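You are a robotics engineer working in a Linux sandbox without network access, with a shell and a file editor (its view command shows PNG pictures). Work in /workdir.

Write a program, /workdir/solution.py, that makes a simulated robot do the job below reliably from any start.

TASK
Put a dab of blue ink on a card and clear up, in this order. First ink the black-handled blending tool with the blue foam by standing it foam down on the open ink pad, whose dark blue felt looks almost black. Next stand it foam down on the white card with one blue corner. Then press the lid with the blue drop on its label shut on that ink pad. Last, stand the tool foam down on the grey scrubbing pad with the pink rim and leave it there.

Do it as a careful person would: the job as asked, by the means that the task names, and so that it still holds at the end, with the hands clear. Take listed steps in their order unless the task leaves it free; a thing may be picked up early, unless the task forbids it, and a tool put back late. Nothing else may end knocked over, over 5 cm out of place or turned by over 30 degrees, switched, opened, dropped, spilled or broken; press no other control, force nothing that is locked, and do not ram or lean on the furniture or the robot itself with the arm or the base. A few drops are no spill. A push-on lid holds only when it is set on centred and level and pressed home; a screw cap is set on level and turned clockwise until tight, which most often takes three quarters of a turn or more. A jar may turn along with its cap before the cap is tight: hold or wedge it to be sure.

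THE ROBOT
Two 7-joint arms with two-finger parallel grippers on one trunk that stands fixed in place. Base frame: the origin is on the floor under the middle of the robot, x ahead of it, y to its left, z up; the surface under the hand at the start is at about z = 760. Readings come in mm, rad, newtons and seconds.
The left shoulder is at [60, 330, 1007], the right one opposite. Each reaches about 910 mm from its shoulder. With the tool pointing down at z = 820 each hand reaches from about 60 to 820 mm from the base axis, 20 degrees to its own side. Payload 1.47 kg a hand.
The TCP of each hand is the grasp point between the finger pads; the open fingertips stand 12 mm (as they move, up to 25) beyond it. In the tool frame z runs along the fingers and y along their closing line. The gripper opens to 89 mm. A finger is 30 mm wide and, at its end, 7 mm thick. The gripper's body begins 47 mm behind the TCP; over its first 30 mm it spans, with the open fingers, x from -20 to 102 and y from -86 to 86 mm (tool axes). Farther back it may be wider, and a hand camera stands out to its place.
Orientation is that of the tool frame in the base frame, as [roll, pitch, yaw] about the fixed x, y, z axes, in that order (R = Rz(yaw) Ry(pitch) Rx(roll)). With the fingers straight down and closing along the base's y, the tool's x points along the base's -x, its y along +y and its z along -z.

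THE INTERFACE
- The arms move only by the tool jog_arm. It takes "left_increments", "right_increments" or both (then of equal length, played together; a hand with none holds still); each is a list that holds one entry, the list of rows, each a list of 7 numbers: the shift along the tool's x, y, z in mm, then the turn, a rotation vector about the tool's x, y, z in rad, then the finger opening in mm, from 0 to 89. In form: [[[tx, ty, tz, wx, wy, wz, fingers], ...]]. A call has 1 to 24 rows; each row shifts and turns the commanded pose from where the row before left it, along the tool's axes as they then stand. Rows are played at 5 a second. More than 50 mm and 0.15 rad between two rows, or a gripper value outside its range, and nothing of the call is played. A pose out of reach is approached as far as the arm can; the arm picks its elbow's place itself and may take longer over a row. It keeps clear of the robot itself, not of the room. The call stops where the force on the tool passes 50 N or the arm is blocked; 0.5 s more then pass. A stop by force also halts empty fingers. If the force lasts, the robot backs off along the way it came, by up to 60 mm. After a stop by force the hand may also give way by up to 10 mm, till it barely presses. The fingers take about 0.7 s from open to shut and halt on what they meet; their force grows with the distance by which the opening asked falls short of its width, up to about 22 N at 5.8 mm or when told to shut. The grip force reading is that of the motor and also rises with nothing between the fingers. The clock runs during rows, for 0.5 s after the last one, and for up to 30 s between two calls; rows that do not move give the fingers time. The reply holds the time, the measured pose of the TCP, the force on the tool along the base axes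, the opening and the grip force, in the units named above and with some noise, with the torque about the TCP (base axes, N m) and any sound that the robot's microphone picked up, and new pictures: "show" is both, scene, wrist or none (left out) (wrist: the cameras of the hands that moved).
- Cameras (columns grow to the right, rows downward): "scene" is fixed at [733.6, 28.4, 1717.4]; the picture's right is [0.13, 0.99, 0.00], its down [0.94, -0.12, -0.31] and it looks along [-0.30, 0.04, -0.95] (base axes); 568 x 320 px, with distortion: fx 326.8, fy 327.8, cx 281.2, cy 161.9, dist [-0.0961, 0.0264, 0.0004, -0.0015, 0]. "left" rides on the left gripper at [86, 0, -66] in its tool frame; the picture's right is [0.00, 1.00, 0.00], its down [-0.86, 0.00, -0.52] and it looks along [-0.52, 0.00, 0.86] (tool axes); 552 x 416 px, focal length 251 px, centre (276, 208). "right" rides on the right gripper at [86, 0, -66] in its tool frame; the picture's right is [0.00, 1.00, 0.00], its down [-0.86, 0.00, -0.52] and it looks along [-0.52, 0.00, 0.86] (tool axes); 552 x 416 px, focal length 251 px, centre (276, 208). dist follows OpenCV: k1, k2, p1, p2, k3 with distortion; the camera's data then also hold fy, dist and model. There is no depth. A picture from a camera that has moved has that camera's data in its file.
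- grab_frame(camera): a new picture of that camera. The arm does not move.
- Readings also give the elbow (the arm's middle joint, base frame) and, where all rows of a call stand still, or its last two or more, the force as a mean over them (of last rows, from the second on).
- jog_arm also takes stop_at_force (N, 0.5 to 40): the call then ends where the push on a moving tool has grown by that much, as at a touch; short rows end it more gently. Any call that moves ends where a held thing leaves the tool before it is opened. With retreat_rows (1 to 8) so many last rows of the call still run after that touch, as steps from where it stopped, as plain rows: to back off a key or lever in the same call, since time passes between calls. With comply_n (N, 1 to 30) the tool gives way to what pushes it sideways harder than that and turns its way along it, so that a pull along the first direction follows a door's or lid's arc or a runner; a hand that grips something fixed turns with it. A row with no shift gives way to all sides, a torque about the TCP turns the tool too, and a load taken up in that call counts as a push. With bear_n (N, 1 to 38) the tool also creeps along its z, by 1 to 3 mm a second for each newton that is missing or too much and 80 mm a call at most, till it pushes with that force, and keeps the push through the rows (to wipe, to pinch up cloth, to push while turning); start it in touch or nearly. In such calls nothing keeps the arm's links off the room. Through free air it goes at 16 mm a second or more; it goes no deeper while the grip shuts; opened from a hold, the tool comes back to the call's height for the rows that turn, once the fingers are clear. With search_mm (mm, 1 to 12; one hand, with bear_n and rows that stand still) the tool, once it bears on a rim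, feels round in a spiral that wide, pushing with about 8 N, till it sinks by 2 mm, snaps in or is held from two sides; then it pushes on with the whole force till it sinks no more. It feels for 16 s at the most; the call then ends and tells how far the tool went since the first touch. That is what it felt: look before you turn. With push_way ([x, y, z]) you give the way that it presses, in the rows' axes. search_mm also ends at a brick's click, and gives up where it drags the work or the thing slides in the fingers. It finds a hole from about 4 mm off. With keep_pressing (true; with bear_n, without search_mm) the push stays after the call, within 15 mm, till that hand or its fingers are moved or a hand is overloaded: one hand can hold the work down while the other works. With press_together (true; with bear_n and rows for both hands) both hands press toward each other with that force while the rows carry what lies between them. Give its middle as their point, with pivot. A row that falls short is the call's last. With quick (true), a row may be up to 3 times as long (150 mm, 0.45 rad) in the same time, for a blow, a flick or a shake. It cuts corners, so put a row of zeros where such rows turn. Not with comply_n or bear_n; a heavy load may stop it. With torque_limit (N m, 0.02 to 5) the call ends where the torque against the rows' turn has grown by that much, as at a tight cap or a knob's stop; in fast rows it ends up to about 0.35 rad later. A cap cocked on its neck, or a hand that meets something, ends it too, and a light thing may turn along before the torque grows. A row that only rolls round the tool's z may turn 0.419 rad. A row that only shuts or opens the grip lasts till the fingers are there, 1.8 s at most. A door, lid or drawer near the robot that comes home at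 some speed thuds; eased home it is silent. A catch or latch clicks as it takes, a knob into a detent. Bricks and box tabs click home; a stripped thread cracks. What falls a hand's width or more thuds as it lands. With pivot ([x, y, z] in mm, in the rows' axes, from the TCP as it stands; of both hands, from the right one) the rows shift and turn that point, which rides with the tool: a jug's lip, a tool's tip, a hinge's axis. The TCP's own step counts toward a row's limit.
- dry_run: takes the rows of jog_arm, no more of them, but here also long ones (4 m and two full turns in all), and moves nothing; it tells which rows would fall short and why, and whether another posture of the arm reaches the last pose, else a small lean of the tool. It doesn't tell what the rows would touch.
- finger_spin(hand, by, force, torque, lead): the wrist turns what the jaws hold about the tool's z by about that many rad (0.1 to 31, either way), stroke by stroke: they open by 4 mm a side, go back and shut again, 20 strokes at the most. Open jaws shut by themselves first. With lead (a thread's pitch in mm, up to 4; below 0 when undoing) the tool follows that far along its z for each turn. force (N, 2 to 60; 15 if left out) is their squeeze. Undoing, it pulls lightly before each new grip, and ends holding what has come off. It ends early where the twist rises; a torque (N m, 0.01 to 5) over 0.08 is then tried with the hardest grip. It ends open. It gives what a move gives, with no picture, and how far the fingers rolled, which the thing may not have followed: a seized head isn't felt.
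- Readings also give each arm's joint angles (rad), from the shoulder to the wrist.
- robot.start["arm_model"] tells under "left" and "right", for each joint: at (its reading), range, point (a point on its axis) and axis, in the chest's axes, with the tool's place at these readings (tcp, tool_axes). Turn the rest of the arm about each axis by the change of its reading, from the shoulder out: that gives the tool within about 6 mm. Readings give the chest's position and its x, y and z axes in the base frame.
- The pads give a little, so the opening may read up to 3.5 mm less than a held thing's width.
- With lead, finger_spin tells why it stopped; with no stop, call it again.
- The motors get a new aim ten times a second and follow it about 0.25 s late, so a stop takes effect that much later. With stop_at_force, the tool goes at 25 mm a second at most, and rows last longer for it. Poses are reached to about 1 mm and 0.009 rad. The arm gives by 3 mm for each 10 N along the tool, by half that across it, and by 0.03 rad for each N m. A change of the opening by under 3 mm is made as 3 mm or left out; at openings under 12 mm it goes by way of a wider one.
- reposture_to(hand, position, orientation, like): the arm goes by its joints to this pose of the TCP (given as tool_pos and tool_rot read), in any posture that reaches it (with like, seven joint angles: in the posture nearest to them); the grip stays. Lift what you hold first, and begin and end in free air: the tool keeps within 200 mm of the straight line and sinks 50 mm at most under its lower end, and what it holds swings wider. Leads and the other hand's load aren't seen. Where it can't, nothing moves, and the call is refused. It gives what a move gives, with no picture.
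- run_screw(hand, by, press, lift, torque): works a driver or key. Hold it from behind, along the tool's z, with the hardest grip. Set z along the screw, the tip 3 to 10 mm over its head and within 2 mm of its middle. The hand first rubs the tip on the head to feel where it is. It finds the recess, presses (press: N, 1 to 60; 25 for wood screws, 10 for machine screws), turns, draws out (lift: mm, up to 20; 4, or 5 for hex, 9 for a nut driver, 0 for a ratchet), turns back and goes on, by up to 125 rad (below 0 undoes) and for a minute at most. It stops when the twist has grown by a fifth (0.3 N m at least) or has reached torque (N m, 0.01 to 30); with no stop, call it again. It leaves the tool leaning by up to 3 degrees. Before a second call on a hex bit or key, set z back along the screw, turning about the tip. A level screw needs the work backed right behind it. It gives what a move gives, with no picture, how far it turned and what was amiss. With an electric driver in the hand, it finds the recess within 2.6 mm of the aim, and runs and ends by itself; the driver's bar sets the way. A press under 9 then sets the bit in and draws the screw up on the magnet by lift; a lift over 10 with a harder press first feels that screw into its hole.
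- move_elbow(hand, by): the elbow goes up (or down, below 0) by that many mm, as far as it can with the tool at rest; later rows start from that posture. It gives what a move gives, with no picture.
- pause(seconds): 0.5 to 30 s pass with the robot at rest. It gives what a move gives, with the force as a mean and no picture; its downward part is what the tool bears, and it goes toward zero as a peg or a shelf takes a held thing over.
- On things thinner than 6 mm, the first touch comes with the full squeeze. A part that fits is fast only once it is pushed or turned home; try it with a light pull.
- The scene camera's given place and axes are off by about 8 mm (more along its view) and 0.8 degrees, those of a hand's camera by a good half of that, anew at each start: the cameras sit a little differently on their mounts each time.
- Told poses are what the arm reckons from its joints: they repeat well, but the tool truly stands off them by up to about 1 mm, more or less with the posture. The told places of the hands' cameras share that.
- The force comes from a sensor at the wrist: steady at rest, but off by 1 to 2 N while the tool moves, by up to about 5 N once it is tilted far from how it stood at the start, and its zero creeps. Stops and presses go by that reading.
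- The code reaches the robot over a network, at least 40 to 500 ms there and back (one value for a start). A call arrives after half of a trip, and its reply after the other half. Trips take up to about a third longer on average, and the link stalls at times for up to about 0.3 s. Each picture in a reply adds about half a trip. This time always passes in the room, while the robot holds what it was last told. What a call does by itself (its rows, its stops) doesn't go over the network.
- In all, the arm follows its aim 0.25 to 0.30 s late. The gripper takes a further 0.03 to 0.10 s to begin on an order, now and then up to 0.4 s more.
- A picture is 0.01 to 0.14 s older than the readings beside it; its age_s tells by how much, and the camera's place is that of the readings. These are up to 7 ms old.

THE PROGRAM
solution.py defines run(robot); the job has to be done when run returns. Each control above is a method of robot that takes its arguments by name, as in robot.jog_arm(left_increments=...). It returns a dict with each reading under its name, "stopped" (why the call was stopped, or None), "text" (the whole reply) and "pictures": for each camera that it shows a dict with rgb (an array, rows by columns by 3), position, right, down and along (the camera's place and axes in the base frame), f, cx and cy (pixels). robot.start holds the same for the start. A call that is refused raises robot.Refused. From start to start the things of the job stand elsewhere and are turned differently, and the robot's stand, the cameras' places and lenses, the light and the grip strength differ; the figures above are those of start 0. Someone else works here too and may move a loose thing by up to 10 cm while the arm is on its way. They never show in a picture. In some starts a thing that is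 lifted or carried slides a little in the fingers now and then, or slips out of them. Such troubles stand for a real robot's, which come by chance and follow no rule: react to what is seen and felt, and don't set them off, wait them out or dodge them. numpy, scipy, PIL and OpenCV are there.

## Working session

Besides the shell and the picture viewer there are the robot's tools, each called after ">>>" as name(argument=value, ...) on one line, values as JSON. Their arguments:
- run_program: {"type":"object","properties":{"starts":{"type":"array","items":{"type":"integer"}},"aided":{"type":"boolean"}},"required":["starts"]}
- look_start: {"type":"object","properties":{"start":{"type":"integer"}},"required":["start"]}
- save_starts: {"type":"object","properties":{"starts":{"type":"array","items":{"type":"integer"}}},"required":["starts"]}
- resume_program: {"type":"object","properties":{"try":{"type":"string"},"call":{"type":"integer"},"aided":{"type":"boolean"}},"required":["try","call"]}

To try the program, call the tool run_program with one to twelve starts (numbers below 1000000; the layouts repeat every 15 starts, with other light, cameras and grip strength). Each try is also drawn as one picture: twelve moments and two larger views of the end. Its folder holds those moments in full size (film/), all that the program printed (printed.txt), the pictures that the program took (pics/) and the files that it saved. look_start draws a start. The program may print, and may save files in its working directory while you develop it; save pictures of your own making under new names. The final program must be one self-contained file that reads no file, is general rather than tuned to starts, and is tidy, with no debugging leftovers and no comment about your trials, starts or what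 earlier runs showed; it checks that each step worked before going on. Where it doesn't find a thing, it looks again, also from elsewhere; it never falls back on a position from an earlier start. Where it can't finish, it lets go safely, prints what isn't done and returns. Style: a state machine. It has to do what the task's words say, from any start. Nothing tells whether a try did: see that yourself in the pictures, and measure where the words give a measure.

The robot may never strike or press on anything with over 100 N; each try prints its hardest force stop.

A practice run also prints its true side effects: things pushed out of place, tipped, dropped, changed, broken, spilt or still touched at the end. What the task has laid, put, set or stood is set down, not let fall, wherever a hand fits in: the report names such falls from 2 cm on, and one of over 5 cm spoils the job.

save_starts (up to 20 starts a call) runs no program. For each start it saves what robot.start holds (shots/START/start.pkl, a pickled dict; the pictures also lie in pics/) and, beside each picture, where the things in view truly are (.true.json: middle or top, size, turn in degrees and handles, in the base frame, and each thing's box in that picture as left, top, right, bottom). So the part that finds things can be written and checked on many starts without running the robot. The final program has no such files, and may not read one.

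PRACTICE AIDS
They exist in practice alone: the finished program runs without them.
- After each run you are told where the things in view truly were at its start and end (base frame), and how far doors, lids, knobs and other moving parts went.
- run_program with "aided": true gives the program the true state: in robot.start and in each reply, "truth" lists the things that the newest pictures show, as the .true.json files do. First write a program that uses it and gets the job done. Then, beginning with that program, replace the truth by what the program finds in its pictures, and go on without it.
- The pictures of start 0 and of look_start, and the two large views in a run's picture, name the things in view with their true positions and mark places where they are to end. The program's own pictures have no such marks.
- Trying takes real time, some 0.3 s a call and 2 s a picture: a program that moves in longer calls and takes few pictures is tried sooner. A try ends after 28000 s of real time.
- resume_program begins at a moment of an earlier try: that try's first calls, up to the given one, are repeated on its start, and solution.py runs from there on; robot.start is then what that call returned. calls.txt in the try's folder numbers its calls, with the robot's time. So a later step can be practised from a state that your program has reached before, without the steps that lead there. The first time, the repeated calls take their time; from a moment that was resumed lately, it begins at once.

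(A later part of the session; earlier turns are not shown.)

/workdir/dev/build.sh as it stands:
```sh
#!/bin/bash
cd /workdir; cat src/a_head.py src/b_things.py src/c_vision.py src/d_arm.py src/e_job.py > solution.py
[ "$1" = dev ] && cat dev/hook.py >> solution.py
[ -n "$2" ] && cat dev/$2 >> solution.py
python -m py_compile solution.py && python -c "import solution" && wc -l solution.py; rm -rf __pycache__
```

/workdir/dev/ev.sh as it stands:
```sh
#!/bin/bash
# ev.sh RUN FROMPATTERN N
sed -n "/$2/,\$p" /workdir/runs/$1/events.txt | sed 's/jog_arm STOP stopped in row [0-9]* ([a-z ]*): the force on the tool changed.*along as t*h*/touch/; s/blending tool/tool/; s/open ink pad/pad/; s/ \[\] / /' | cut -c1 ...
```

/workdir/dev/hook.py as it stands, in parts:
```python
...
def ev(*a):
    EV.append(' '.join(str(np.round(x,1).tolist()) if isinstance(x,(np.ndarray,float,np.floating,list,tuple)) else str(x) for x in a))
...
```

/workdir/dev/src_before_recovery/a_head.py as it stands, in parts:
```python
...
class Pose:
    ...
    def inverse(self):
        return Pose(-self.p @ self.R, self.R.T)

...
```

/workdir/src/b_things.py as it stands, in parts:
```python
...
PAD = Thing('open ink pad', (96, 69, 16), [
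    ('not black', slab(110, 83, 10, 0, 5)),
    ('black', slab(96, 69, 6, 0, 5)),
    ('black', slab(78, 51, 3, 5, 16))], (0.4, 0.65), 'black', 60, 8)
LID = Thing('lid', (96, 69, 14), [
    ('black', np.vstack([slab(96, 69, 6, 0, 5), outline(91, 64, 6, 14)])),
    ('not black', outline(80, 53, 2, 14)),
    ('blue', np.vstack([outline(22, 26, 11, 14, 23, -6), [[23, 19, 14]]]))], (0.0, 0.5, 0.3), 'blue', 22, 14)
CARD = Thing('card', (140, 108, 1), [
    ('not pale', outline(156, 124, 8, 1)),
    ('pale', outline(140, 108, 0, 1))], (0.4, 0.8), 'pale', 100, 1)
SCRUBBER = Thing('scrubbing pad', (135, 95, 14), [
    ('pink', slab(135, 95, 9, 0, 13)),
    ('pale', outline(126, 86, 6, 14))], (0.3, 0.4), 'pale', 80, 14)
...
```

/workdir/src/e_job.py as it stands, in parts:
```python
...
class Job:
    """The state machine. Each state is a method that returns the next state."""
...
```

>>> run_program(starts=[2], aided=true)

```text
start 2: the program ran to its end; ended at 371 s after 198 calls; force stops 0; side effects: none; picture: runs/026_start2/film.png
truly, at the start (base frame, mm): blending tool for blue ink middle [703.0, -106.0, 773.0], turned -84.0 degrees; blue ink pad middle [587.0, 107.0, 768.0], turned 49.0 degrees; white card with a blue corner middle [689.0, -24.0, 761.0], its own corners [[620.0, 31.0, 760.0], [619.0, -77.0, 760.0], [759.0, -78.0, 760.0], [759.0, 30.0, 760.0]], 100% lying open; stamp scrubbing pad middle [447.0, -162.0, 767.0], turned 32.0 degrees; blue foam pad middle [742.0, -101.0, 779.0], turned -84.0 degrees; cream card middle [670.0, 465.0, 761.0], its own corners [[602.0, 521.0, 760.0], [598.0, 413.0, 760.0], [738.0, 408.0, 760.0], [742.0, 516.0, 760.0]], 100% lying open; blue ink pad lid middle [784.0, 151.0, 767.0], turned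 -64.0 degrees
truly, at the end (base frame, mm): blending tool for blue ink middle [445.0, -165.0, 816.0], turned -145.0 degrees; white card with a blue corner middle [689.0, -24.0, 761.0], its own corners [[620.0, 31.0, 760.0], [619.0, -77.0, 760.0], [759.0, -78.0, 760.0], [759.0, 30.0, 760.0]], 100% lying open; stamp scrubbing pad middle [447.0, -162.0, 767.0], turned 32.0 degrees; embosser lever middle [667.0, -790.0, 875.0], turned to -0.0 degrees (shut 0.0, open 33.0); ink roller middle [667.0, -470.0, 767.0], turned -90.0 degrees; craft heat tool middle [696.0, -585.0, 785.0], turned -90.0 degrees; cream card middle [670.0, 465.0, 761.0], its own corners [[602.0, 521.0, 760.0], [598.0, 413.0, 760.0], [738.0, 408.0, 760.0], [742.0, 516.0, 760.0]], 100% lying open; heat tool switch middle [755.0, -586.0, 815.0], turned to -12.0 degrees (shut -12.0, open 12.0); seal embosser middle [687.0, -790.0, 803.0], turned -90.0 degrees; rubber roller middle [734.0, -470.0, 776.0], turned to 1.8 degrees (shut 0.0, open 360.0); embosser die middle [710.0, -790.0, 783.0], slid to -0.0 (shut 0.0, open 8.0)
truly, parts that move: embosser lever turns from 0 (shut) to 33 (open) degrees: -0 at the start, -0 to -0 on the way, -0 at the end; heat tool switch turns from -12 (shut) to 12 (open) degrees: -12 at the start, -12 to -12 on the way, -12 at the end; embosser die slides from 0 (shut) to 8 (open) mm: -0 at the start, -0 to -0 on the way, -0 at the end; rubber roller turns from 0 (shut) to 360 (open) degrees: 1.8 at the start, 1.8 to 1.8 on the way, 1.8 at the end; stamping platform lid turns from 0 (shut) to 171 (open) degrees: -0.5 at the start, -0.5 to -0.5 on the way, -0.5 at the end
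Done: stand the tool on the ink pad
Done: stand the tool on the card
seat_lid: the lid slipped out of the fingers
seat_lid: the lid slipped out of the fingers
Done: press the lid shut on the ink pad
Done: leave the tool on the scrubbing pad
All done.
calls 198 pics 47 time 370.7 cpu 20
```

```bash
cd /workdir && ls runs | tail -5 && dev/ev.sh 026_start2 inspect_lid 110 | grep -v "slid \["
```

```text
025_start1
025_start12
025_start5
025_start8
026_start2
inspect_lid l call 80 t 165.6 pic 24
   traced lid [784.0, 149.7, 760.0] tilt 0.0 err [-0.0, -1.3, 0.0] -0.2 truetilt 0
take_lid l call 86 t 174.2 pic 26
   before grasp lid [784.0, 149.5, 760.0] tilt 0.0 err [-0.0, -1.5, 0.0] -0.3 truetilt 0
   gripped left 68.9 yaw,lean [-64.3, 24.0] off [0.5, -0.1, 0.6]
   DROP at [584.2, 100.8, 793.4] rel pad [-5.6, -1.8, 33.4]
>>> seat_lid: the lid slipped out of the fingers
recover l call 97 t 196.4 pic 27
   release at [584.2, 100.9, 793.4] tilt 0.2 yaw,lean [48.5, 24.0] F [0.3, 0.3, 0.0] rel pad [-5.48, -1.73, 33.4]
inspect_lid l call 99 t 199.1 pic 27
   two views tool [688.6, -28.3, 760.3] tilt 0.6 err [0.7, -1.3, -0.7] 2.1 truetilt 1
   traced lid [569.3, 84.5, 769.0] tilt 10.1 err [0.3, -0.5, 1.0] 0.3 truetilt 10
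take_lid l call 106 t 208.7 pic 30
   before grasp lid [569.9, 85.4, 767.3] tilt 9.8 err [0.9, 0.4, -0.7] 0.4 truetilt 10
   gripped right 68.9 yaw,lean [49.4, 33.8] off [-0.3, 0.8, 0.5]
   call 115 jog_arm STOP stopped in row 3 (right hand): the held thing left the tool; the commanded pose is now the measured one [571.3, 87.4, 825.8] F [-0.8, 0.1, 0.1] T
>>> seat_lid: the lid slipped out of the fingers
recover r call 116 t 230.2 pic 31
   release at [569.7, 85.2, 801.0] tilt 9.7 yaw,lean [49.6, 33.9] F [-0.9, -0.1, 0.4] rel pad [-26.8, -1.39, 41.02]
inspect_lid r call 118 t 232.9 pic 31
   two views tool [688.5, -27.6, 762.3] tilt 0.7 err [0.6, -0.6, 1.3] 1.0 truetilt 1
   traced lid [575.4, 83.0, 773.1] tilt 12.9 err [-0.6, 1.0, 1.1] 0.0 truetilt 13
take_lid l call 127 t 250.8 pic 34
   before grasp lid [575.9, 83.9, 771.1] tilt 13.4 err [-0.1, 1.9, -0.9] 0.0 truetilt 13
   gripped right 69.2 yaw,lean [49.7, 34.3] off [1.2, -0.0, 0.2]
seat_lid r call 135 t 266.8 pic 35
   in hand lid [541.0, 52.8, 794.2] tilt 2.7 err [0.0, -1.2, -1.8] -0.4 truetilt 3
   follow pad [588.0, 105.9, 760.0] tilt 0.0 err [-0.0, -1.1, 0.0] 0.5 truetilt 0
   traced pad [588.4, 106.5, 759.3] tilt 0.0 err [0.4, -0.5, -0.7] 0.4 truetilt 0
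   in hand lid [588.1, 109.1, 797.8] tilt 7.0 err [0.1, -0.9, -1.2] 0.2 truetilt 7
   release at [588.6, 100.2, 765.4] tilt 0.2 yaw,lean [50.0, 26.1] F [-0.6, -0.5, 0.1] rel pad [-3.91, -4.15, 5.43]
inspect_lid r call 145 t 281.3 pic 37
   traced lid [587.8, 99.0, 766.8] tilt 0.4 err [-1.2, -1.0, 0.8] -0.2 truetilt 0
press_lid l call 150 t 291.8 pic 38
   call 163 jog_arm STOP None heard: snap [588.6, 98.9, 803.2] F [-2.0, 1.0, 20.6] T [30.0, 170.0, -20.0] open 0.0
   pressed True snap True
inspect_lid l call 165 t 313.5 pic 39
   traced lid [587.3, 99.3, 766.1] tilt 0.6 err [-0.7, -1.7, 1.1] -0.2 truetilt 0
>>> Done: press the lid shut on the ink pad
inspect_tool l call 168 t 318.2 pic 40
   two views tool [688.0, -28.1, 761.4] tilt 0.2 err [0.1, -1.1, 0.4] 1.3 truetilt 1
take_tool l call 175 t 328.1 pic 43
   before grasp tool [687.5, -27.5, 761.4] tilt 0.2 err [-0.4, -0.5, 0.4] 1.3 truetilt 1
   gripped left 17.2 yaw,lean [-30.0, 12.0] off [0.1, -0.2, -0.1]
place_tool l call 180 t 338.3 pic 44
   in hand tool [446.4, -160.8, 793.4] tilt 2.8 err [0.5, 0.1, 0.4] 3.0 truetilt 1
   follow scrubbing pad [446.2, -163.3, 760.0] tilt 0.0 err [-0.8, -1.3, 0.0] 0.1 truetilt 0
   call 185 touch [445.5, -162.6, 846.0] F [0.3, -0.1, 0.4] T [10.0, 20.0, -10.0] open 17.2
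   release at [446.5, -162.9, 774.7] tilt 0.3 yaw,lean [-29.8, 12.6] F [0.3, -0.1, 0.4] rel pad 
inspect_tool l call 187 t 349.5 pic 45
   two views tool [444.7, -165.6, 775.3] tilt 0.2 err [-0.3, -0.6, 1.3] 0.2 truetilt 0
   follow scrubbing pad [447.7, -162.8, 760.0] tilt 0.0 err [0.7, -0.8, 0.0] 0.3 truetilt 0
>>> Done: leave the tool on the scrubbing pad
finish r call 196 t 366.6 pic 47
>>> All done.
```

>>> run_program(starts=[0,1,4,6,7,9,13,14], aided=true)

```text
start 0: the program ran to its end; ended at 391 s after 198 calls; force stops 0; side effects: none; picture: runs/027_start0/film.png
truly, at the start (base frame, mm): blending tool for blue ink middle [703.0, -56.0, 773.0], turned -84.0 degrees; blue ink pad middle [615.0, 142.0, 768.0], turned 81.0 degrees; white card with a blue corner middle [689.0, 27.0, 761.0], its own corners [[620.0, 81.0, 760.0], [619.0, -27.0, 760.0], [759.0, -28.0, 760.0], [759.0, 80.0, 760.0]], 100% lying open; stamp scrubbing pad middle [413.0, -134.0, 767.0], turned 8.0 degrees; blue foam pad middle [742.0, -51.0, 779.0], turned -84.0 degrees; ink roller middle [667.0, -420.0, 767.0], turned -90.0 degrees; blue ink pad lid middle [784.0, 201.0, 767.0], turned -64.0 degrees
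truly, at the end (base frame, mm): blending tool for blue ink middle [413.0, -134.0, 816.0], turned -163.0 degrees; white card with a blue corner middle [689.0, 27.0, 761.0], its own corners [[619.0, 81.0, 760.0], [619.0, -27.0, 760.0], [759.0, -27.0, 760.0], [759.0, 81.0, 760.0]], 100% lying open; stamp scrubbing pad middle [413.0, -134.0, 767.0], turned 8.0 degrees; embosser lever middle [668.0, -740.0, 875.0], turned to -0.0 degrees (shut 0.0, open 33.0); cream card middle [670.0, 515.0, 761.0], its own corners [[602.0, 571.0, 760.0], [598.0, 463.0, 760.0], [738.0, 459.0, 760.0], [742.0, 567.0, 760.0]], 100% lying open; stamping platform lid middle [678.0, 730.0, 773.0], turned to -0.5 degrees (shut 0.0, open 171.0); craft heat tool middle [696.0, -535.0, 785.0], turned -90.0 degrees; ink roller middle [667.0, -420.0, 767.0], turned -90.0 degrees; stamping platform middle [681.0, 730.0, 769.0], turned -90.0 degrees; seal embosser middle [687.0, -740.0, 803.0], turned -90.0 degrees; embosser die middle [710.0, -740.0, 783.0], slid to -0.0 (shut 0.0, open 8.0); heat tool switch middle [755.0, -536.0, 815.0], turned to -12.0 degrees (shut -12.0, open 12.0); rubber roller middle [735.0, -420.0, 776.0], turned to 1.8 degrees (shut 0.0, open 360.0)
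truly, parts that move: embosser lever turns from 0 (shut) to 33 (open) degrees: -0 at the start, -0 to -0 on the way, -0 at the end; embosser die slides from 0 (shut) to 8 (open) mm: -0 at the start, -0 to -0 on the way, -0 at the end; heat tool switch turns from -12 (shut) to 12 (open) degrees: -12 at the start, -12 to -12 on the way, -12 at the end; rubber roller turns from 0 (shut) to 360 (open) degrees: 1.8 at the start, 1.8 to 1.8 on the way, 1.8 at the end; stamping platform lid turns from 0 (shut) to 171 (open) degrees: -0.5 at the start, -0.5 to -0.5 on the way, -0.5 at the end
Done: stand the tool on the ink pad
Done: stand the tool on the card
seat_lid: the lid slipped out of the fingers
seat_lid: the lid slipped out of the fingers
Done: press the lid shut on the ink pad
Done: leave the tool on the scrubbing pad
All done.
calls 198 pics 47 time 390.5 cpu 21

start 1: the program ran to its end; ended at 343 s after 191 calls; force stops 0; side effects: none; picture: runs/027_start1/film.png
truly, at the start (base frame, mm): blending tool for blue ink middle [653.0, -56.0, 773.0], turned -84.0 degrees; blue ink pad middle [645.0, 158.0, 768.0], turned -59.0 degrees; white card with a blue corner middle [639.0, 27.0, 761.0], its own corners [[570.0, 81.0, 760.0], [569.0, -27.0, 760.0], [709.0, -28.0, 760.0], [709.0, 80.0, 760.0]], 100% lying open; stamp scrubbing pad middle [630.0, -244.0, 767.0], turned 73.0 degrees; blue foam pad middle [692.0, -51.0, 779.0], turned -84.0 degrees; ink roller middle [617.0, -420.0, 767.0], turned -90.0 degrees; blue ink pad lid middle [734.0, 201.0, 767.0], turned -64.0 degrees; rubber roller middle [685.0, -420.0, 776.0], turned to 1.8 degrees (shut 0.0, open 360.0)
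truly, at the end (base frame, mm): blending tool for blue ink middle [631.0, -245.0, 816.0], turned -171.0 degrees; white card with a blue corner middle [639.0, 27.0, 761.0], its own corners [[570.0, 81.0, 760.0], [569.0, -27.0, 760.0], [709.0, -28.0, 760.0], [709.0, 80.0, 760.0]], 100% lying open; stamp scrubbing pad middle [630.0, -244.0, 767.0], turned 73.0 degrees; cream card middle [620.0, 515.0, 761.0], its own corners [[552.0, 571.0, 760.0], [548.0, 463.0, 760.0], [688.0, 459.0, 760.0], [692.0, 567.0, 760.0]], 100% lying open; craft heat tool middle [646.0, -535.0, 785.0], turned -90.0 degrees; stamping platform lid middle [628.0, 730.0, 773.0], turned to -0.5 degrees (shut 0.0, open 171.0); stamping platform middle [631.0, 730.0, 769.0], turned -90.0 degrees; ink roller middle [617.0, -420.0, 767.0], turned -90.0 degrees; rubber roller middle [685.0, -420.0, 776.0], turned to 1.8 degrees (shut 0.0, open 360.0)
truly, parts that move: rubber roller turns from 0 (shut) to 360 (open) degrees: 1.8 at the start, 1.8 to 1.8 on the way, 1.8 at the end; heat tool switch turns from -12 (shut) to 12 (open) degrees: -12 at the start, -12 to -12 on the way, -12 at the end; stamping platform lid turns from 0 (shut) to 171 (open) degrees: -0.5 at the start, -0.5 to -0.5 on the way, -0.5 at the end
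Done: stand the tool on the ink pad
Done: stand the tool on the card
seat_lid: the lid slipped out of the fingers
seat_lid: the lid slipped out of the fingers
Done: press the lid shut on the ink pad
Done: leave the tool on the scrubbing pad
All done.
calls 191 pics 48 time 342.9 cpu 23

start 4: the program ran to its end; ended at 374 s after 215 calls; force stops 0; side effects: none; picture: runs/027_start4/film.png
truly, at the start (base frame, mm): blending tool for blue ink middle [753.0, -156.0, 773.0], turned -84.0 degrees; blue ink pad middle [690.0, 43.0, 768.0], turned -124.0 degrees; white card with a blue corner middle [739.0, -74.0, 761.0], its own corners [[670.0, -19.0, 760.0], [669.0, -127.0, 760.0], [809.0, -128.0, 760.0], [809.0, -20.0, 760.0]], 100% lying open; stamp scrubbing pad middle [655.0, -255.0, 767.0], turned -171.0 degrees; blue foam pad middle [791.0, -151.0, 779.0], turned -84.0 degrees
truly, at the end (base frame, mm): blending tool for blue ink middle [654.0, -258.0, 816.0], turned -159.0 degrees; blue ink pad middle [689.0, 35.0, 768.0], turned -124.0 degrees; white card with a blue corner middle [739.0, -78.0, 761.0], its own corners [[662.0, -34.0, 760.0], [677.0, -141.0, 760.0], [815.0, -122.0, 760.0], [800.0, -15.0, 760.0]], 100% lying open; stamp scrubbing pad middle [655.0, -255.0, 767.0], turned -171.0 degrees; stamping platform lid middle [728.0, 630.0, 773.0], turned to -0.5 degrees (shut 0.0, open 171.0); stamping platform middle [731.0, 630.0, 769.0], turned -90.0 degrees; cream card middle [720.0, 415.0, 761.0], its own corners [[652.0, 471.0, 760.0], [648.0, 363.0, 760.0], [788.0, 358.0, 760.0], [792.0, 466.0, 760.0]], 100% lying open
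truly, parts that move: heat tool switch turns from -12 (shut) to 12 (open) degrees: -12 at the start, -12 to -12 on the way, -12 at the end; rubber roller turns from 0 (shut) to 360 (open) degrees: 1.8 at the start, 1.8 to 1.8 on the way, 1.8 at the end; stamping platform lid turns from 0 (shut) to 171 (open) degrees: -0.5 at the start, -0.5 to -0.5 on the way, -0.5 at the end
Done: stand the tool on the ink pad
Done: stand the tool on the card
seat_lid: the lid slipped out of the fingers
seat_lid: the lid slipped out of the fingers
seat_lid: the lid sits badly in the fingers
Done: press the lid shut on the ink pad
Done: leave the tool on the scrubbing pad
All done.
calls 215 pics 52 time 373.6 cpu 23

start 6: the program ran to its end; ended at 364 s after 191 calls; force stops 0; side effects: none; picture: runs/027_start6/film.png
truly, at the start (base frame, mm): blending tool for blue ink middle [703.0, -106.0, 773.0], turned -84.0 degrees; blue ink pad middle [609.0, 91.0, 768.0], turned 123.0 degrees; white card with a blue corner middle [689.0, -24.0, 761.0], its own corners [[620.0, 31.0, 760.0], [619.0, -77.0, 760.0], [759.0, -78.0, 760.0], [759.0, 30.0, 760.0]], 100% lying open; stamp scrubbing pad middle [486.0, -268.0, 767.0], turned -133.0 degrees; ink roller middle [667.0, -470.0, 767.0], turned -90.0 degrees; blue foam pad middle [742.0, -101.0, 779.0], turned -84.0 degrees; rubber roller middle [734.0, -470.0, 776.0], turned to 1.8 degrees (shut 0.0, open 360.0); blue ink pad lid middle [784.0, 151.0, 767.0], turned -64.0 degrees; rubber stamp middle [905.0, -300.0, 772.0], turned -76.0 degrees; black ink pad lid middle [904.0, -165.0, 772.0], turned -106.0 degrees; craft heat tool middle [696.0, -585.0, 785.0], turned -90.0 degrees; black ink pad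 middle [904.0, -165.0, 768.0], turned -106.0 degrees; heat tool switch middle [755.0, -586.0, 815.0], turned to -12.0 degrees (shut -12.0, open 12.0); star stamp middle [905.0, -390.0, 772.0], turned -117.0 degrees; cream card middle [670.0, 465.0, 761.0], its own corners [[602.0, 521.0, 760.0], [598.0, 413.0, 760.0], [738.0, 408.0, 760.0], [742.0, 516.0, 760.0]], 100% lying open; flower stamp middle [905.0, -470.0, 772.0], turned -80.0 degrees
truly, at the end (base frame, mm): blending tool for blue ink middle [483.0, -270.0, 816.0], turned -154.0 degrees; white card with a blue corner middle [689.0, -24.0, 761.0], its own corners [[619.0, 31.0, 760.0], [619.0, -77.0, 760.0], [759.0, -78.0, 760.0], [759.0, 30.0, 760.0]], 100% lying open; stamp scrubbing pad middle [486.0, -268.0, 767.0], turned -133.0 degrees; embosser lever middle [667.0, -790.0, 875.0], turned to -0.0 degrees (shut 0.0, open 33.0); stamping platform lid middle [678.0, 680.0, 773.0], turned to -0.5 degrees (shut 0.0, open 171.0); ink roller middle [667.0, -470.0, 767.0], turned -90.0 degrees; stamping platform middle [681.0, 680.0, 769.0], turned -90.0 degrees; craft heat tool middle [696.0, -585.0, 785.0], turned -90.0 degrees; cream card middle [670.0, 465.0, 761.0], its own corners [[602.0, 521.0, 760.0], [598.0, 413.0, 760.0], [738.0, 408.0, 760.0], [742.0, 516.0, 760.0]], 100% lying open; heat tool switch middle [755.0, -586.0, 815.0], turned to -12.0 degrees (shut -12.0, open 12.0); blue foam pad middle [483.0, -270.0, 777.0], turned -154.0 degrees; seal embosser middle [687.0, -790.0, 803.0], turned -90.0 degrees; embosser die middle [710.0, -790.0, 783.0], slid to -0.0 (shut 0.0, open 8.0); rubber roller middle [734.0, -470.0, 776.0], turned to 1.8 degrees (shut 0.0, open 360.0)
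truly, parts that move: rubber roller turns from 0 (shut) to 360 (open) degrees: 1.8 at the start, 1.8 to 1.8 on the way, 1.8 at the end; heat tool switch turns from -12 (shut) to 12 (open) degrees: -12 at the start, -12 to -12 on the way, -12 at the end; embosser lever turns from 0 (shut) to 33 (open) degrees: -0 at the start, -0 to -0 on the way, -0 at the end; embosser die slides from 0 (shut) to 8 (open) mm: -0 at the start, -0 to -0 on the way, -0 at the end; stamping platform lid turns from 0 (shut) to 171 (open) degrees: -0.5 at the start, -0.5 to -0.5 on the way, -0.5 at the end
Done: stand the tool on the ink pad
Done: stand the tool on the card
seat_lid: the lid slipped out of the fingers
seat_lid: the lid slipped out of the fingers
Done: press the lid shut on the ink pad
Done: leave the tool on the scrubbing pad
All done.
calls 191 pics 47 time 363.5 cpu 22

start 7: the program ran to its end; ended at 339 s after 194 calls; force stops 0; side effects: none; picture: runs/027_start7/film.png
truly, at the start (base frame, mm): blending tool for blue ink middle [753.0, -156.0, 773.0], turned -84.0 degrees; blue ink pad middle [665.0, 48.0, 768.0], turned -7.0 degrees; white card with a blue corner middle [739.0, -74.0, 761.0], its own corners [[670.0, -19.0, 760.0], [669.0, -127.0, 760.0], [809.0, -128.0, 760.0], [809.0, -20.0, 760.0]], 100% lying open; stamp scrubbing pad middle [577.0, -208.0, 767.0], turned -161.0 degrees; cream card middle [720.0, 415.0, 761.0], its own corners [[652.0, 471.0, 760.0], [648.0, 363.0, 760.0], [788.0, 358.0, 760.0], [792.0, 466.0, 760.0]], 100% lying open; ink roller middle [717.0, -520.0, 767.0], turned -90.0 degrees; blue foam pad middle [791.0, -151.0, 779.0], turned -84.0 degrees; blue ink pad lid middle [834.0, 101.0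, 767.0], turned -64.0 degrees
truly, at the end (base frame, mm): blending tool for blue ink middle [576.0, -205.0, 816.0], turned -163.0 degrees; white card with a blue corner middle [739.0, -74.0, 761.0], its own corners [[670.0, -19.0, 760.0], [669.0, -127.0, 760.0], [809.0, -128.0, 760.0], [809.0, -20.0, 760.0]], 100% lying open; stamp scrubbing pad middle [577.0, -208.0, 767.0], turned -161.0 degrees; ink roller middle [717.0, -520.0, 767.0], turned -90.0 degrees; stamping platform lid middle [728.0, 630.0, 773.0], turned to -0.5 degrees (shut 0.0, open 171.0); stamping platform middle [731.0, 630.0, 769.0], turned -90.0 degrees; embosser lever middle [717.0, -840.0, 875.0], turned to -0.0 degrees (shut 0.0, open 33.0); craft heat tool middle [746.0, -635.0, 785.0], turned -90.0 degrees; cream card middle [720.0, 415.0, 761.0], its own corners [[652.0, 471.0, 760.0], [648.0, 363.0, 760.0], [788.0, 358.0, 760.0], [792.0, 466.0, 760.0]], 100% lying open; heat tool switch middle [805.0, -636.0, 815.0], turned to -12.0 degrees (shut -12.0, open 12.0); rubber roller middle [784.0, -520.0, 776.0], turned to 1.8 degrees (shut 0.0, open 360.0)
truly, parts that move: embosser lever turns from 0 (shut) to 33 (open) degrees: -0 at the start, -0 to -0 on the way, -0 at the end; heat tool switch turns from -12 (shut) to 12 (open) degrees: -12 at the start, -12 to -12 on the way, -12 at the end; rubber roller turns from 0 (shut) to 360 (open) degrees: 1.8 at the start, 1.8 to 1.8 on the way, 1.8 at the end; stamping platform lid turns from 0 (shut) to 171 (open) degrees: -0.5 at the start, -0.5 to -0.5 on the way, -0.5 at the end
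Done: stand the tool on the ink pad
Done: stand the tool on the card
seat_lid: the lid slipped out of the fingers
seat_lid: the lid slipped out of the fingers
Done: press the lid shut on the ink pad
Done: leave the tool on the scrubbing pad
All done.
calls 194 pics 47 time 339.4 cpu 23

start 9: the program ran to its end; ended at 368 s after 201 calls; force stops 0; side effects: none; picture: runs/027_start9/film.png
truly, at the start (base frame, mm): blending tool for blue ink middle [653.0, -156.0, 773.0], turned -84.0 degrees; blue ink pad middle [578.0, 59.0, 768.0], turned -98.0 degrees; white card with a blue corner middle [639.0, -74.0, 761.0], its own corners [[570.0, -19.0, 760.0], [569.0, -127.0, 760.0], [709.0, -128.0, 760.0], [709.0, -20.0, 760.0]], 100% lying open; stamp scrubbing pad middle [424.0, -340.0, 767.0], turned 88.0 degrees; blue ink pad lid middle [734.0, 101.0, 767.0], turned -64.0 degrees; cream card middle [620.0, 415.0, 761.0], its own corners [[552.0, 471.0, 760.0], [548.0, 363.0, 760.0], [688.0, 358.0, 760.0], [692.0, 466.0, 760.0]], 100% lying open; blue foam pad middle [691.0, -151.0, 779.0], turned -84.0 degrees
truly, at the end (base frame, mm): blending tool for blue ink middle [426.0, -339.0, 816.0], turned -140.0 degrees; blue ink pad middle [587.0, 52.0, 768.0], turned -99.0 degrees; white card with a blue corner middle [639.0, -74.0, 761.0], its own corners [[569.0, -19.0, 760.0], [569.0, -127.0, 760.0], [708.0, -128.0, 760.0], [709.0, -20.0, 760.0]], 100% lying open; stamp scrubbing pad middle [424.0, -340.0, 767.0], turned 88.0 degrees; ink roller middle [617.0, -520.0, 767.0], turned -90.0 degrees; stamping platform lid middle [628.0, 630.0, 773.0], turned to -0.5 degrees (shut 0.0, open 171.0); stamping platform middle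 [631.0, 630.0, 769.0], turned -90.0 degrees; blue foam pad middle [426.0, -339.0, 777.0], turned -140.0 degrees; rubber roller middle [684.0, -520.0, 776.0], turned to 1.8 degrees (shut 0.0, open 360.0); cream card middle [620.0, 415.0, 761.0], its own corners [[552.0, 471.0, 760.0], [548.0, 363.0, 760.0], [688.0, 358.0, 760.0], [692.0, 466.0, 760.0]], 100% lying open
truly, parts that move: heat tool switch turns from -12 (shut) to 12 (open) degrees: -12 at the start, -12 to -12 on the way, -12 at the end; rubber roller turns from 0 (shut) to 360 (open) degrees: 1.8 at the start, 1.8 to 1.8 on the way, 1.8 at the end; stamping platform lid turns from 0 (shut) to 171 (open) degrees: -0.5 at the start, -0.5 to -0.5 on the way, -0.5 at the end
Done: stand the tool on the ink pad
Done: stand the tool on the card
seat_lid: the lid slipped out of the fingers
seat_lid: the lid slipped out of the fingers
Done: press the lid shut on the ink pad
Done: leave the tool on the scrubbing pad
All done.
calls 201 pics 50 time 367.9 cpu 23

start 13: the program ran to its end; ended at 332 s after 189 calls; force stops 0; side effects: none; picture: runs/027_start13/film.png
truly, at the start (base frame, mm): blending tool for blue ink middle [753.0, -56.0, 773.0], turned -84.0 degrees; blue ink pad middle [647.0, 176.0, 768.0], turned 114.0 degrees; white card with a blue corner middle [739.0, 26.0, 761.0], its own corners [[670.0, 81.0, 760.0], [669.0, -27.0, 760.0], [809.0, -28.0, 760.0], [809.0, 80.0, 760.0]], 100% lying open; stamp scrubbing pad middle [612.0, -139.0, 767.0], turned 110.0 degrees; embosser lever middle [717.0, -740.0, 875.0], turned to -0.0 degrees (shut 0.0, open 33.0); seal embosser middle [737.0, -740.0, 803.0], turned -90.0 degrees; embosser die middle [760.0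, -740.0, 783.0], slid to -0.0 (shut 0.0, open 8.0); craft heat tool middle [746.0, -535.0, 785.0], turned -90.0 degrees; cream card middle [720.0, 515.0, 761.0], its own corners [[652.0, 571.0, 760.0], [648.0, 463.0, 760.0], [788.0, 458.0, 760.0], [792.0, 566.0, 760.0]], 100% lying open; blue ink pad lid middle [834.0, 201.0, 767.0], turned -64.0 degrees
truly, at the end (base frame, mm): blending tool for blue ink middle [609.0, -140.0, 816.0], turned -166.0 degrees; white card with a blue corner middle [739.0, 26.0, 761.0], its own corners [[670.0, 81.0, 760.0], [669.0, -27.0, 760.0], [809.0, -28.0, 760.0], [809.0, 80.0, 760.0]], 100% lying open; stamp scrubbing pad middle [612.0, -139.0, 767.0], turned 110.0 degrees; embosser lever middle [717.0, -740.0, 875.0], turned to -0.0 degrees (shut 0.0, open 33.0); cream card middle [720.0, 515.0, 761.0], its own corners [[652.0, 571.0, 760.0], [648.0, 463.0, 760.0], [788.0, 458.0, 760.0], [792.0, 566.0, 760.0]], 100% lying open; stamping platform lid middle [728.0, 730.0, 773.0], turned to -0.5 degrees (shut 0.0, open 171.0); ink roller middle [717.0, -420.0, 767.0], turned -90.0 degrees; craft heat tool middle [746.0, -535.0, 785.0], turned -90.0 degrees; stamping platform middle [731.0, 730.0, 769.0], turned -90.0 degrees; seal embosser middle [737.0, -740.0, 803.0], turned -90.0 degrees; embosser die middle [760.0, -740.0, 783.0], slid to -0.0 (shut 0.0, open 8.0); heat tool switch middle [805.0, -536.0, 815.0], turned to -12.0 degrees (shut -12.0, open 12.0)
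truly, parts that move: embosser lever turns from 0 (shut) to 33 (open) degrees: -0 at the start, -0 to -0 on the way, -0 at the end; embosser die slides from 0 (shut) to 8 (open) mm: -0 at the start, -0 to -0 on the way, -0 at the end; heat tool switch turns from -12 (shut) to 12 (open) degrees: -12 at the start, -12 to -12 on the way, -12 at the end; stamping platform lid turns from 0 (shut) to 171 (open) degrees: -0.5 at the start, -0.5 to -0.5 on the way, -0.5 at the end; rubber roller turns from 0 (shut) to 360 (open) degrees: 1.8 at the start, 1.8 to 1.8 on the way, 1.8 at the end
Done: stand the tool on the ink pad
Done: stand the tool on the card
seat_lid: the lid slipped out of the fingers
seat_lid: the lid slipped out of the fingers
Done: press the lid shut on the ink pad
Done: leave the tool on the scrubbing pad
All done.
calls 189 pics 48 time 331.8 cpu 22

start 14: the program ran to its end; ended at 355 s after 200 calls; force stops 0; side effects: none; picture: runs/027_start14/film.png
truly, at the start (base frame, mm): blending tool for blue ink middle [703.0, -106.0, 773.0], turned -84.0 degrees; blue ink pad middle [662.0, 122.0, 768.0], turned 53.0 degrees; white card with a blue corner middle [689.0, -24.0, 761.0], its own corners [[620.0, 31.0, 760.0], [619.0, -77.0, 760.0], [759.0, -78.0, 760.0], [759.0, 30.0, 760.0]], 100% lying open; stamp scrubbing pad middle [525.0, -260.0, 767.0], turned 169.0 degrees; blue ink pad lid middle [784.0, 151.0, 767.0], turned -64.0 degrees; cream card middle [670.0, 465.0, 761.0], its own corners [[602.0, 521.0, 760.0], [598.0, 413.0, 760.0], [738.0, 408.0, 760.0], [742.0, 516.0, 760.0]], 100% lying open; white gift tag blank middle [835.0, 330.0, 761.0], its own corners [[796.0, 361.0, 760.0], [790.0, 307.0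, 760.0], [875.0, 299.0, 760.0], [880.0, 352.0, 760.0]], 100% lying open; ink roller middle [667.0, -470.0, 767.0], turned -90.0 degrees; blue foam pad middle [742.0, -101.0, 779.0], turned -84.0 degrees; red ink pad lid middle [900.0, 205.0, 772.0], turned -79.0 degrees; red ink pad middle [900.0, 205.0, 768.0], turned -79.0 degrees; kraft gift tag blank middle [832.0, 420.0, 761.0], its own corners [[787.0, 443.0, 760.0], [792.0, 389.0, 760.0], [877.0, 397.0, 760.0], [872.0, 450.0, 760.0]], 100% lying open; rubber roller middle [734.0, -470.0, 776.0], turned to 1.8 degrees (shut 0.0, open 360.0); yellow ink pad lid middle [904.0, 82.0, 772.0], turned -97.0 degrees; yellow ink pad middle [904.0, 82.0, 768.0], turned -97.0 degrees
truly, at the end (base frame, mm): blending tool for blue ink middle [526.0, -260.0, 816.0], turned -170.0 degrees; white card with a blue corner middle [689.0, -24.0, 761.0], its own corners [[620.0, 31.0, 760.0], [619.0, -77.0, 760.0], [759.0, -78.0, 760.0], [759.0, 30.0, 760.0]], 100% lying open; stamp scrubbing pad middle [525.0, -260.0, 767.0], turned 169.0 degrees; embosser lever middle [667.0, -790.0, 875.0], turned to -0.0 degrees (shut 0.0, open 33.0); stamping platform lid middle [678.0, 680.0, 773.0], turned to -0.5 degrees (shut 0.0, open 171.0); ink roller middle [667.0, -470.0, 767.0], turned -90.0 degrees; stamping platform middle [681.0, 680.0, 769.0], turned -90.0 degrees; craft heat tool middle [696.0, -585.0, 785.0], turned -90.0 degrees; cream card middle [670.0, 465.0, 761.0], its own corners [[602.0, 521.0, 760.0], [598.0, 413.0, 760.0], [738.0, 408.0, 760.0], [742.0, 516.0, 760.0]], 100% lying open; heat tool switch middle [755.0, -586.0, 815.0], turned to -12.0 degrees (shut -12.0, open 12.0); seal embosser middle [687.0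, -790.0, 803.0], turned -90.0 degrees; rubber roller middle [734.0, -470.0, 776.0], turned to 1.8 degrees (shut 0.0, open 360.0); embosser die middle [710.0, -790.0, 783.0], slid to -0.0 (shut 0.0, open 8.0); blue foam pad middle [526.0, -260.0, 777.0], turned -170.0 degrees
truly, parts that move: rubber roller turns from 0 (shut) to 360 (open) degrees: 1.8 at the start, 1.8 to 1.8 on the way, 1.8 at the end; embosser lever turns from 0 (shut) to 33 (open) degrees: -0 at the start, -0 to -0 on the way, -0 at the end; heat tool switch turns from -12 (shut) to 12 (open) degrees: -12 at the start, -12 to -12 on the way, -12 at the end; embosser die slides from 0 (shut) to 8 (open) mm: -0 at the start, -0 to -0 on the way, -0 at the end; stamping platform lid turns from 0 (shut) to 171 (open) degrees: -0.5 at the start, -0.5 to -0.5 on the way, -0.5 at the end
Done: stand the tool on the ink pad
Done: stand the tool on the card
seat_lid: the lid slipped out of the fingers
seat_lid: the lid slipped out of the fingers
Done: press the lid shut on the ink pad
Done: leave the tool on the scrubbing pad
All done.
calls 200 pics 48 time 354.6 cpu 22
```

```bash
cd /workdir && for s in 0 1 4 6 7 9 13 14; do echo == $s; sed -n '/inspect_lid/,/Done: press/p' runs/027_start$s/events.txt | grep -E "DROP|traced lid|gripped|pressed|make_room|badly" | cut -c1-100 | sed 's/err.*truetilt/tt/' | tr -s ' ' | tr '\n' '|' ; echo; done
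```

```text
== 0
 traced lid [785.6, 201.1, 760.0] tilt 0.0 tt 0| gripped left 68.7 yaw,lean [-64.3, 24.0] off [0.3, -0.1, 0.4]| DROP at [598.0, 180.0, 792.1] rel pad [34.9, 23.7, 32.1]| traced lid [575.5, 190.7, 768.0] tilt 14.1 tt 14| gripped right 68.7 yaw,lean [66.7, 27.8] off [0.9, 0.3, 1.5]| DROP at [597.2, 152.3, 798.3] rel pad [7.5, 20.1, 38.3]| traced lid [581.9, 158.2, 769.7] tilt 13.9 tt 14| gripped right 68.7 yaw,lean [78.4, 24.9] off [0.7, -0.4, 0.1]| traced lid [616.2, 139.9, 765.6] tilt 0.4 tt 0| pressed True snap True| traced lid [616.6, 139.9, 764.4] tilt 0.5 tt 0|
== 1
 traced lid [735.0, 201.4, 760.0] tilt 0.0 tt 0| gripped left 68.8 yaw,lean [-64.3, 24.0] off [-0.1, 0.5, 0.0]| DROP at [591.6, 209.1, 792.2] rel pad [71.4, 19.5, 32.2]| traced lid [589.9, 216.2, 768.6] tilt 9.6 tt 10| gripped left 68.8 yaw,lean [-61.1, 33.8] off [0.8, -0.0, 0.8]| DROP at [551.1, 271.7, 792.1] rel pad [-67.3, -7.0, 32.1]| traced lid [556.8, 270.9, 760.0] tilt 0.0 tt 0| gripped left 68.8 yaw,lean [-61.9, 24.0] off [0.1, -0.1, 0.4]| traced lid [647.9, 164.5, 766.4] tilt 0.6 tt 0| pressed True snap True| traced lid [648.2, 164.4, 765.6] tilt 0.8 tt 0|
== 4
 traced lid [834.6, 100.5, 760.0] tilt 0.0 tt 0| gripped left 68.9 yaw,lean [-64.2, 42.0] off [0.7, -0.6, 0.1]| traced lid [790.7, 67.6, 763.5] tilt 3.1 tt 3| gripped left 68.9 yaw,lean [-33.1, 32.1] off [-0.6, -0.1, 0.3]| DROP at [755.6, 82.5, 794.3] rel pad [-37.4, -7.4, 34.3]| traced lid [757.1, 95.8, 763.1] tilt 2.9 tt 4| gripped left 61.9 yaw,lean [-33.6, 33.6] off [0.6, -0.0, 10.2]|>>> seat_lid: the lid sits badly in the fingers| traced lid [564.4, -1.5, 760.0] tilt 0.0 tt 0| gripped right 68.9 yaw,lean [-33.7, 24.0] off [-0.5, -0.1, 0.7]| traced lid [689.1, 33.3, 766.8] tilt 0.3 tt 0| pressed True snap True| traced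 lid [689.2, 34.1, 765.7] tilt 1.0 tt 0|
== 6
 traced lid [784.4, 150.9, 760.0] tilt 0.0 tt 0| gripped left 68.9 yaw,lean [-64.2, 24.0] off [0.1, -0.1, 1.0]| DROP at [613.6, 164.3, 792.5] rel pad [58.3, -44.7, 32.5]| traced lid [617.1, 169.4, 769.0] tilt 12.4 tt 13| gripped left 68.9 yaw,lean [-53.3, 28.3] off [0.1, -0.1, -0.4]| DROP at [564.6, 140.3, 792.4] rel pad [65.6, 9.4, 32.4]| traced lid [560.6, 142.1, 769.7] tilt 10.1 tt 10| gripped left 68.9 yaw,lean [-57.0, 33.7] off [-0.1, -0.0, 0.4]| traced lid [610.9, 94.6, 766.7] tilt 1.0 tt 0| pressed True snap True| traced lid [611.0, 94.7, 765.7] tilt 1.0 tt 0|
== 7
 traced lid [833.8, 101.5, 760.0] tilt 0.0 tt 0| gripped left 68.9 yaw,lean [-64.1, 42.0] off [-0.5, 0.3, 0.2]| DROP at [650.7, 67.8, 793.7] rel pad [-16.4, 17.6, 33.7]| traced lid [647.5, 74.3, 774.0] tilt 13.5 tt 13| gripped left 68.9 yaw,lean [-19.4, 34.5] off [0.5, -0.0, 0.1]| DROP at [594.3, 55.3, 793.5] rel pad [-70.9, -1.3, 33.5]| traced lid [592.1, 57.9, 770.3] tilt 10.4 tt 10| gripped left 68.9 yaw,lean [-10.1, 33.9] off [0.2, 0.2, 0.1]| traced lid [659.8, 55.1, 767.7] tilt 0.8 tt 0| pressed True snap True| traced lid [659.7, 55.1, 766.8] tilt 1.0 tt 0|
== 9
 traced lid [734.4, 101.3, 760.0] tilt 0.0 tt 0| gripped left 68.8 yaw,lean [-64.3, 24.0] off [0.0, -0.5, 0.5]| DROP at [687.4, 128.4, 792.5] rel pad [84.0, -98.6, 32.5]| traced lid [691.5, 126.0, 760.0] tilt 0.0 tt 0| gripped left 68.8 yaw,lean [-71.9, 24.0] off [0.5, 0.1, 0.9]| DROP at [579.3, 96.7, 793.5] rel pad [36.9, 2.8, 33.5]| traced lid [610.8, 98.8, 770.4] tilt 10.2 tt 11| gripped right 68.8 yaw,lean [80.1, 18.7] off [0.2, 0.0, 0.2]| traced lid [587.2, 52.5, 766.8] tilt 0.5 tt 0| pressed True snap True| traced lid [587.0, 52.3, 765.5] tilt 0.3 tt 0|
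== 13
 traced lid [832.8, 202.1, 760.0] tilt 0.0 tt 0| gripped left 68.8 yaw,lean [-64.2, 42.0] off [-0.5, -0.0, -0.2]| DROP at [748.1, 231.7, 793.2] rel pad [7.5, -115.9, 33.2]| traced lid [748.2, 228.9, 760.0] tilt 0.0 tt 0| gripped left 68.8 yaw,lean [-64.7, 24.0] off [-0.1, 0.3, -0.2]| DROP at [613.9, 221.1, 792.7] rel pad [53.7, 10.6, 32.7]| traced lid [611.0, 225.3, 769.8] tilt 9.9 tt 10| gripped left 69.2 yaw,lean [-68.9, 33.4] off [0.3, -0.5, -0.0]| traced lid [647.4, 181.9, 766.1] tilt 0.5 tt 0| pressed True snap True| traced lid [648.0, 182.3, 765.0] tilt 0.7 tt 0|
== 14
 traced lid [784.9, 149.9, 760.0] tilt 0.0 tt 0| gripped left 68.9 yaw,lean [-64.3, 24.0] off [0.2, -0.3, 0.6]| traced lid [682.1, 117.2, 773.8] tilt 14.2 tt 14| gripped left 69.2 yaw,lean [30.1, 18.3] off [0.9, -0.1, 0.0]| DROP at [624.9, 89.3, 793.2] rel pad [-47.4, 11.9, 33.2]| traced lid [616.5, 100.6, 770.3] tilt 11.0 tt 11| gripped right 68.9 yaw,lean [61.7, 31.3] off [-0.1, -0.8, -0.0]| traced lid [666.5, 120.2, 766.8] tilt 0.3 tt 0| pressed True snap True| traced lid [667.1, 120.4, 765.7] tilt 0.3 tt 0|
```

```bash
cd /workdir && cat > dev/x_room.py <<'EOF'


# ---- stand the tool right beside the lid or the pad instead of on the card
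_spot=Job.spot_on; _stands=Job.stands_on; SPOT=[None]
def spot_on(self,target):
    if target is not CARD: return _spot(self,target)
    if SPOT[0] is None:
        rng=np.random.default_rng(int(abs(self.arms[0].mount[0])*1e6))
        for _ in range(200):
            t=(LID,PAD)[rng.integers(2)]
            s=self.poses[t]([rng.uniform(-25,25),rng.choice([-1,1])*rng.uniform(58,66),0]); s[2]=self.desk
            clear=all((np.abs(self.poses[o].inverse()(s)[:2])>o.size[:2]/2+20).any() for o in (LID,PAD,SCRUBBER))
            if clear and s[0]<760: break
        SPOT[0]=s; ev('   BESIDE',t.name,s)
    return SPOT[0]
Job.spot_on=spot_on
Job.stands_on=lambda self,t: t is CARD or _stands(self,t)
_fol=Job.follow
Job.follow=lambda self,v,t: (t is CARD and self.todo[0] is CARD) or _fol(self,v,t)
_ns=Job.next_step
def next_step(self):
    if self.todo and self.todo[0] is PAD: self.todo.pop(0)
    return _ns(self)
Job.next_step=next_step
EOF
dev/build.sh dev x_room.py
```

```text
1471 solution.py
```

>>> run_program(starts=[1,3,10], aided=true)

```text
start 1: the program ran to its end; ended at 255 s after 136 calls; force stops 0; side effects: none; picture: runs/028_start1/film.png
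truly, at the start (base frame, mm): blending tool for blue ink middle [653.0, -56.0, 773.0], turned -84.0 degrees; blue ink pad middle [645.0, 158.0, 768.0], turned -59.0 degrees; white card with a blue corner middle [639.0, 27.0, 761.0], its own corners [[570.0, 81.0, 760.0], [569.0, -27.0, 760.0], [709.0, -28.0, 760.0], [709.0, 80.0, 760.0]], 100% lying open; stamp scrubbing pad middle [630.0, -244.0, 767.0], turned 73.0 degrees; blue foam pad middle [692.0, -51.0, 779.0], turned -84.0 degrees; ink roller middle [617.0, -420.0, 767.0], turned -90.0 degrees; blue ink pad lid middle [734.0, 201.0, 767.0], turned -64.0 degrees; rubber roller middle [685.0, -420.0, 776.0], turned to 1.8 degrees (shut 0.0, open 360.0)
truly, at the end (base frame, mm): blending tool for blue ink middle [630.0, -245.0, 816.0], turned -155.0 degrees; white card with a blue corner middle [639.0, 27.0, 761.0], its own corners [[570.0, 81.0, 760.0], [569.0, -27.0, 760.0], [709.0, -28.0, 760.0], [709.0, 80.0, 760.0]], 100% lying open; stamp scrubbing pad middle [630.0, -244.0, 767.0], turned 73.0 degrees; cream card middle [620.0, 515.0, 761.0], its own corners [[552.0, 571.0, 760.0], [548.0, 463.0, 760.0], [688.0, 459.0, 760.0], [692.0, 567.0, 760.0]], 100% lying open; craft heat tool middle [646.0, -535.0, 785.0], turned -90.0 degrees; stamping platform lid middle [628.0, 730.0, 773.0], turned to -0.5 degrees (shut 0.0, open 171.0); stamping platform middle [631.0, 730.0, 769.0], turned -90.0 degrees; ink roller middle [617.0, -420.0, 767.0], turned -90.0 degrees; rubber roller middle [685.0, -420.0, 776.0], turned to 1.8 degrees (shut 0.0, open 360.0)
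truly, parts that move: rubber roller turns from 0 (shut) to 360 (open) degrees: 1.8 at the start, 1.8 to 1.8 on the way, 1.8 at the end; heat tool switch turns from -12 (shut) to 12 (open) degrees: -12 at the start, -12 to -12 on the way, -12 at the end; stamping platform lid turns from 0 (shut) to 171 (open) degrees: -0.5 at the start, -0.5 to -0.5 on the way, -0.5 at the end
Done: stand the tool on the card
Done: press the lid shut on the ink pad
Done: leave the tool on the scrubbing pad
All done.
calls 136 pics 36 time 254.8 cpu 19

start 3: the program ran to its end; ended at 375 s after 204 calls; force stops 0; side effects: none; picture: runs/028_start3/film.png
truly, at the start (base frame, mm): blending tool for blue ink middle [703.0, -106.0, 773.0], turned -84.0 degrees; blue ink pad middle [645.0, 119.0, 768.0], turned -163.0 degrees; white card with a blue corner middle [689.0, -24.0, 761.0], its own corners [[620.0, 31.0, 760.0], [619.0, -77.0, 760.0], [759.0, -78.0, 760.0], [759.0, 30.0, 760.0]], 100% lying open; stamp scrubbing pad middle [570.0, -329.0, 767.0], turned 46.0 degrees; blue foam pad middle [742.0, -101.0, 779.0], turned -84.0 degrees; ink roller middle [667.0, -470.0, 767.0], turned -90.0 degrees; blue ink pad lid middle [784.0, 151.0, 767.0], turned -64.0 degrees; cream card middle [670.0, 465.0, 761.0], its own corners [[602.0, 521.0, 760.0], [598.0, 413.0, 760.0], [738.0, 408.0, 760.0], [742.0, 516.0, 760.0]], 100% lying open; rubber roller middle [734.0, -470.0, 776.0], turned to 1.8 degrees (shut 0.0, open 360.0)
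truly, at the end (base frame, mm): blending tool for blue ink middle [569.0, -327.0, 816.0], turned -178.0 degrees; white card with a blue corner middle [689.0, -24.0, 761.0], its own corners [[619.0, 31.0, 760.0], [619.0, -77.0, 760.0], [759.0, -78.0, 760.0], [759.0, 30.0, 760.0]], 100% lying open; stamp scrubbing pad middle [570.0, -329.0, 767.0], turned 46.0 degrees; ink roller middle [667.0, -470.0, 767.0], turned -90.0 degrees; craft heat tool middle [696.0, -585.0, 785.0], turned -90.0 degrees; cream card middle [670.0, 465.0, 761.0], its own corners [[602.0, 521.0, 760.0], [598.0, 413.0, 760.0], [738.0, 408.0, 760.0], [742.0, 516.0, 760.0]], 100% lying open; blue foam pad middle [569.0, -327.0, 777.0], turned -178.0 degrees; rubber roller middle [734.0, -470.0, 776.0], turned to 1.8 degrees (shut 0.0, open 360.0)
truly, parts that move: rubber roller turns from 0 (shut) to 360 (open) degrees: 1.8 at the start, 1.8 to 1.8 on the way, 1.8 at the end; heat tool switch turns from -12 (shut) to 12 (open) degrees: -12 at the start, -12 to -12 on the way, -12 at the end; stamping platform lid turns from 0 (shut) to 171 (open) degrees: -0.5 at the start, -0.5 to -0.5 on the way, -0.5 at the end
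place_tool: the place for the tool is out of reach
Done: stand the tool on the card
seat_lid: the ink pad is out of reach
Done: press the lid shut on the ink pad
Done: leave the tool on the scrubbing pad
All done.
calls 204 pics 51 time 374.5 cpu 22

start 10: the program ran to its end; ended at 389 s after 192 calls; force stops 0; side effects: none; picture: runs/028_start10/film.png
truly, at the start (base frame, mm): blending tool for blue ink middle [753.0, -156.0, 773.0], turned -84.0 degrees; blue ink pad middle [745.0, 58.0, 768.0], turned -59.0 degrees; white card with a blue corner middle [739.0, -74.0, 761.0], its own corners [[670.0, -19.0, 760.0], [669.0, -127.0, 760.0], [809.0, -128.0, 760.0], [809.0, -20.0, 760.0]], 100% lying open; stamp scrubbing pad middle [596.0, -200.0, 767.0], turned 160.0 degrees
truly, at the end (base frame, mm): blending tool for blue ink middle [594.0, -197.0, 816.0], turned -171.0 degrees; blue ink pad middle [746.0, 65.0, 768.0], turned -59.0 degrees; white card with a blue corner middle [739.0, -74.0, 761.0], its own corners [[670.0, -19.0, 760.0], [669.0, -127.0, 760.0], [809.0, -128.0, 760.0], [809.0, -20.0, 760.0]], 100% lying open; stamp scrubbing pad middle [596.0, -200.0, 767.0], turned 160.0 degrees; ink roller middle [717.0, -520.0, 767.0], turned -90.0 degrees; craft heat tool middle [746.0, -635.0, 785.0], turned -90.0 degrees; heat tool switch middle [805.0, -636.0, 815.0], turned to -12.0 degrees (shut -12.0, open 12.0); rubber roller middle [784.0, -520.0, 776.0], turned to 1.8 degrees (shut 0.0, open 360.0)
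truly, parts that move: heat tool switch turns from -12 (shut) to 12 (open) degrees: -12 at the start, -12 to -12 on the way, -12 at the end; rubber roller turns from 0 (shut) to 360 (open) degrees: 1.8 at the start, 1.8 to 1.8 on the way, 1.8 at the end; stamping platform lid turns from 0 (shut) to 171 (open) degrees: -0.5 at the start, -0.5 to -0.5 on the way, -0.5 at the end
Done: stand the tool on the card
seat_lid: the ink pad is out of reach
Done: press the lid shut on the ink pad
Done: leave the tool on the scrubbing pad
All done.
calls 192 pics 48 time 388.6 cpu 21
```

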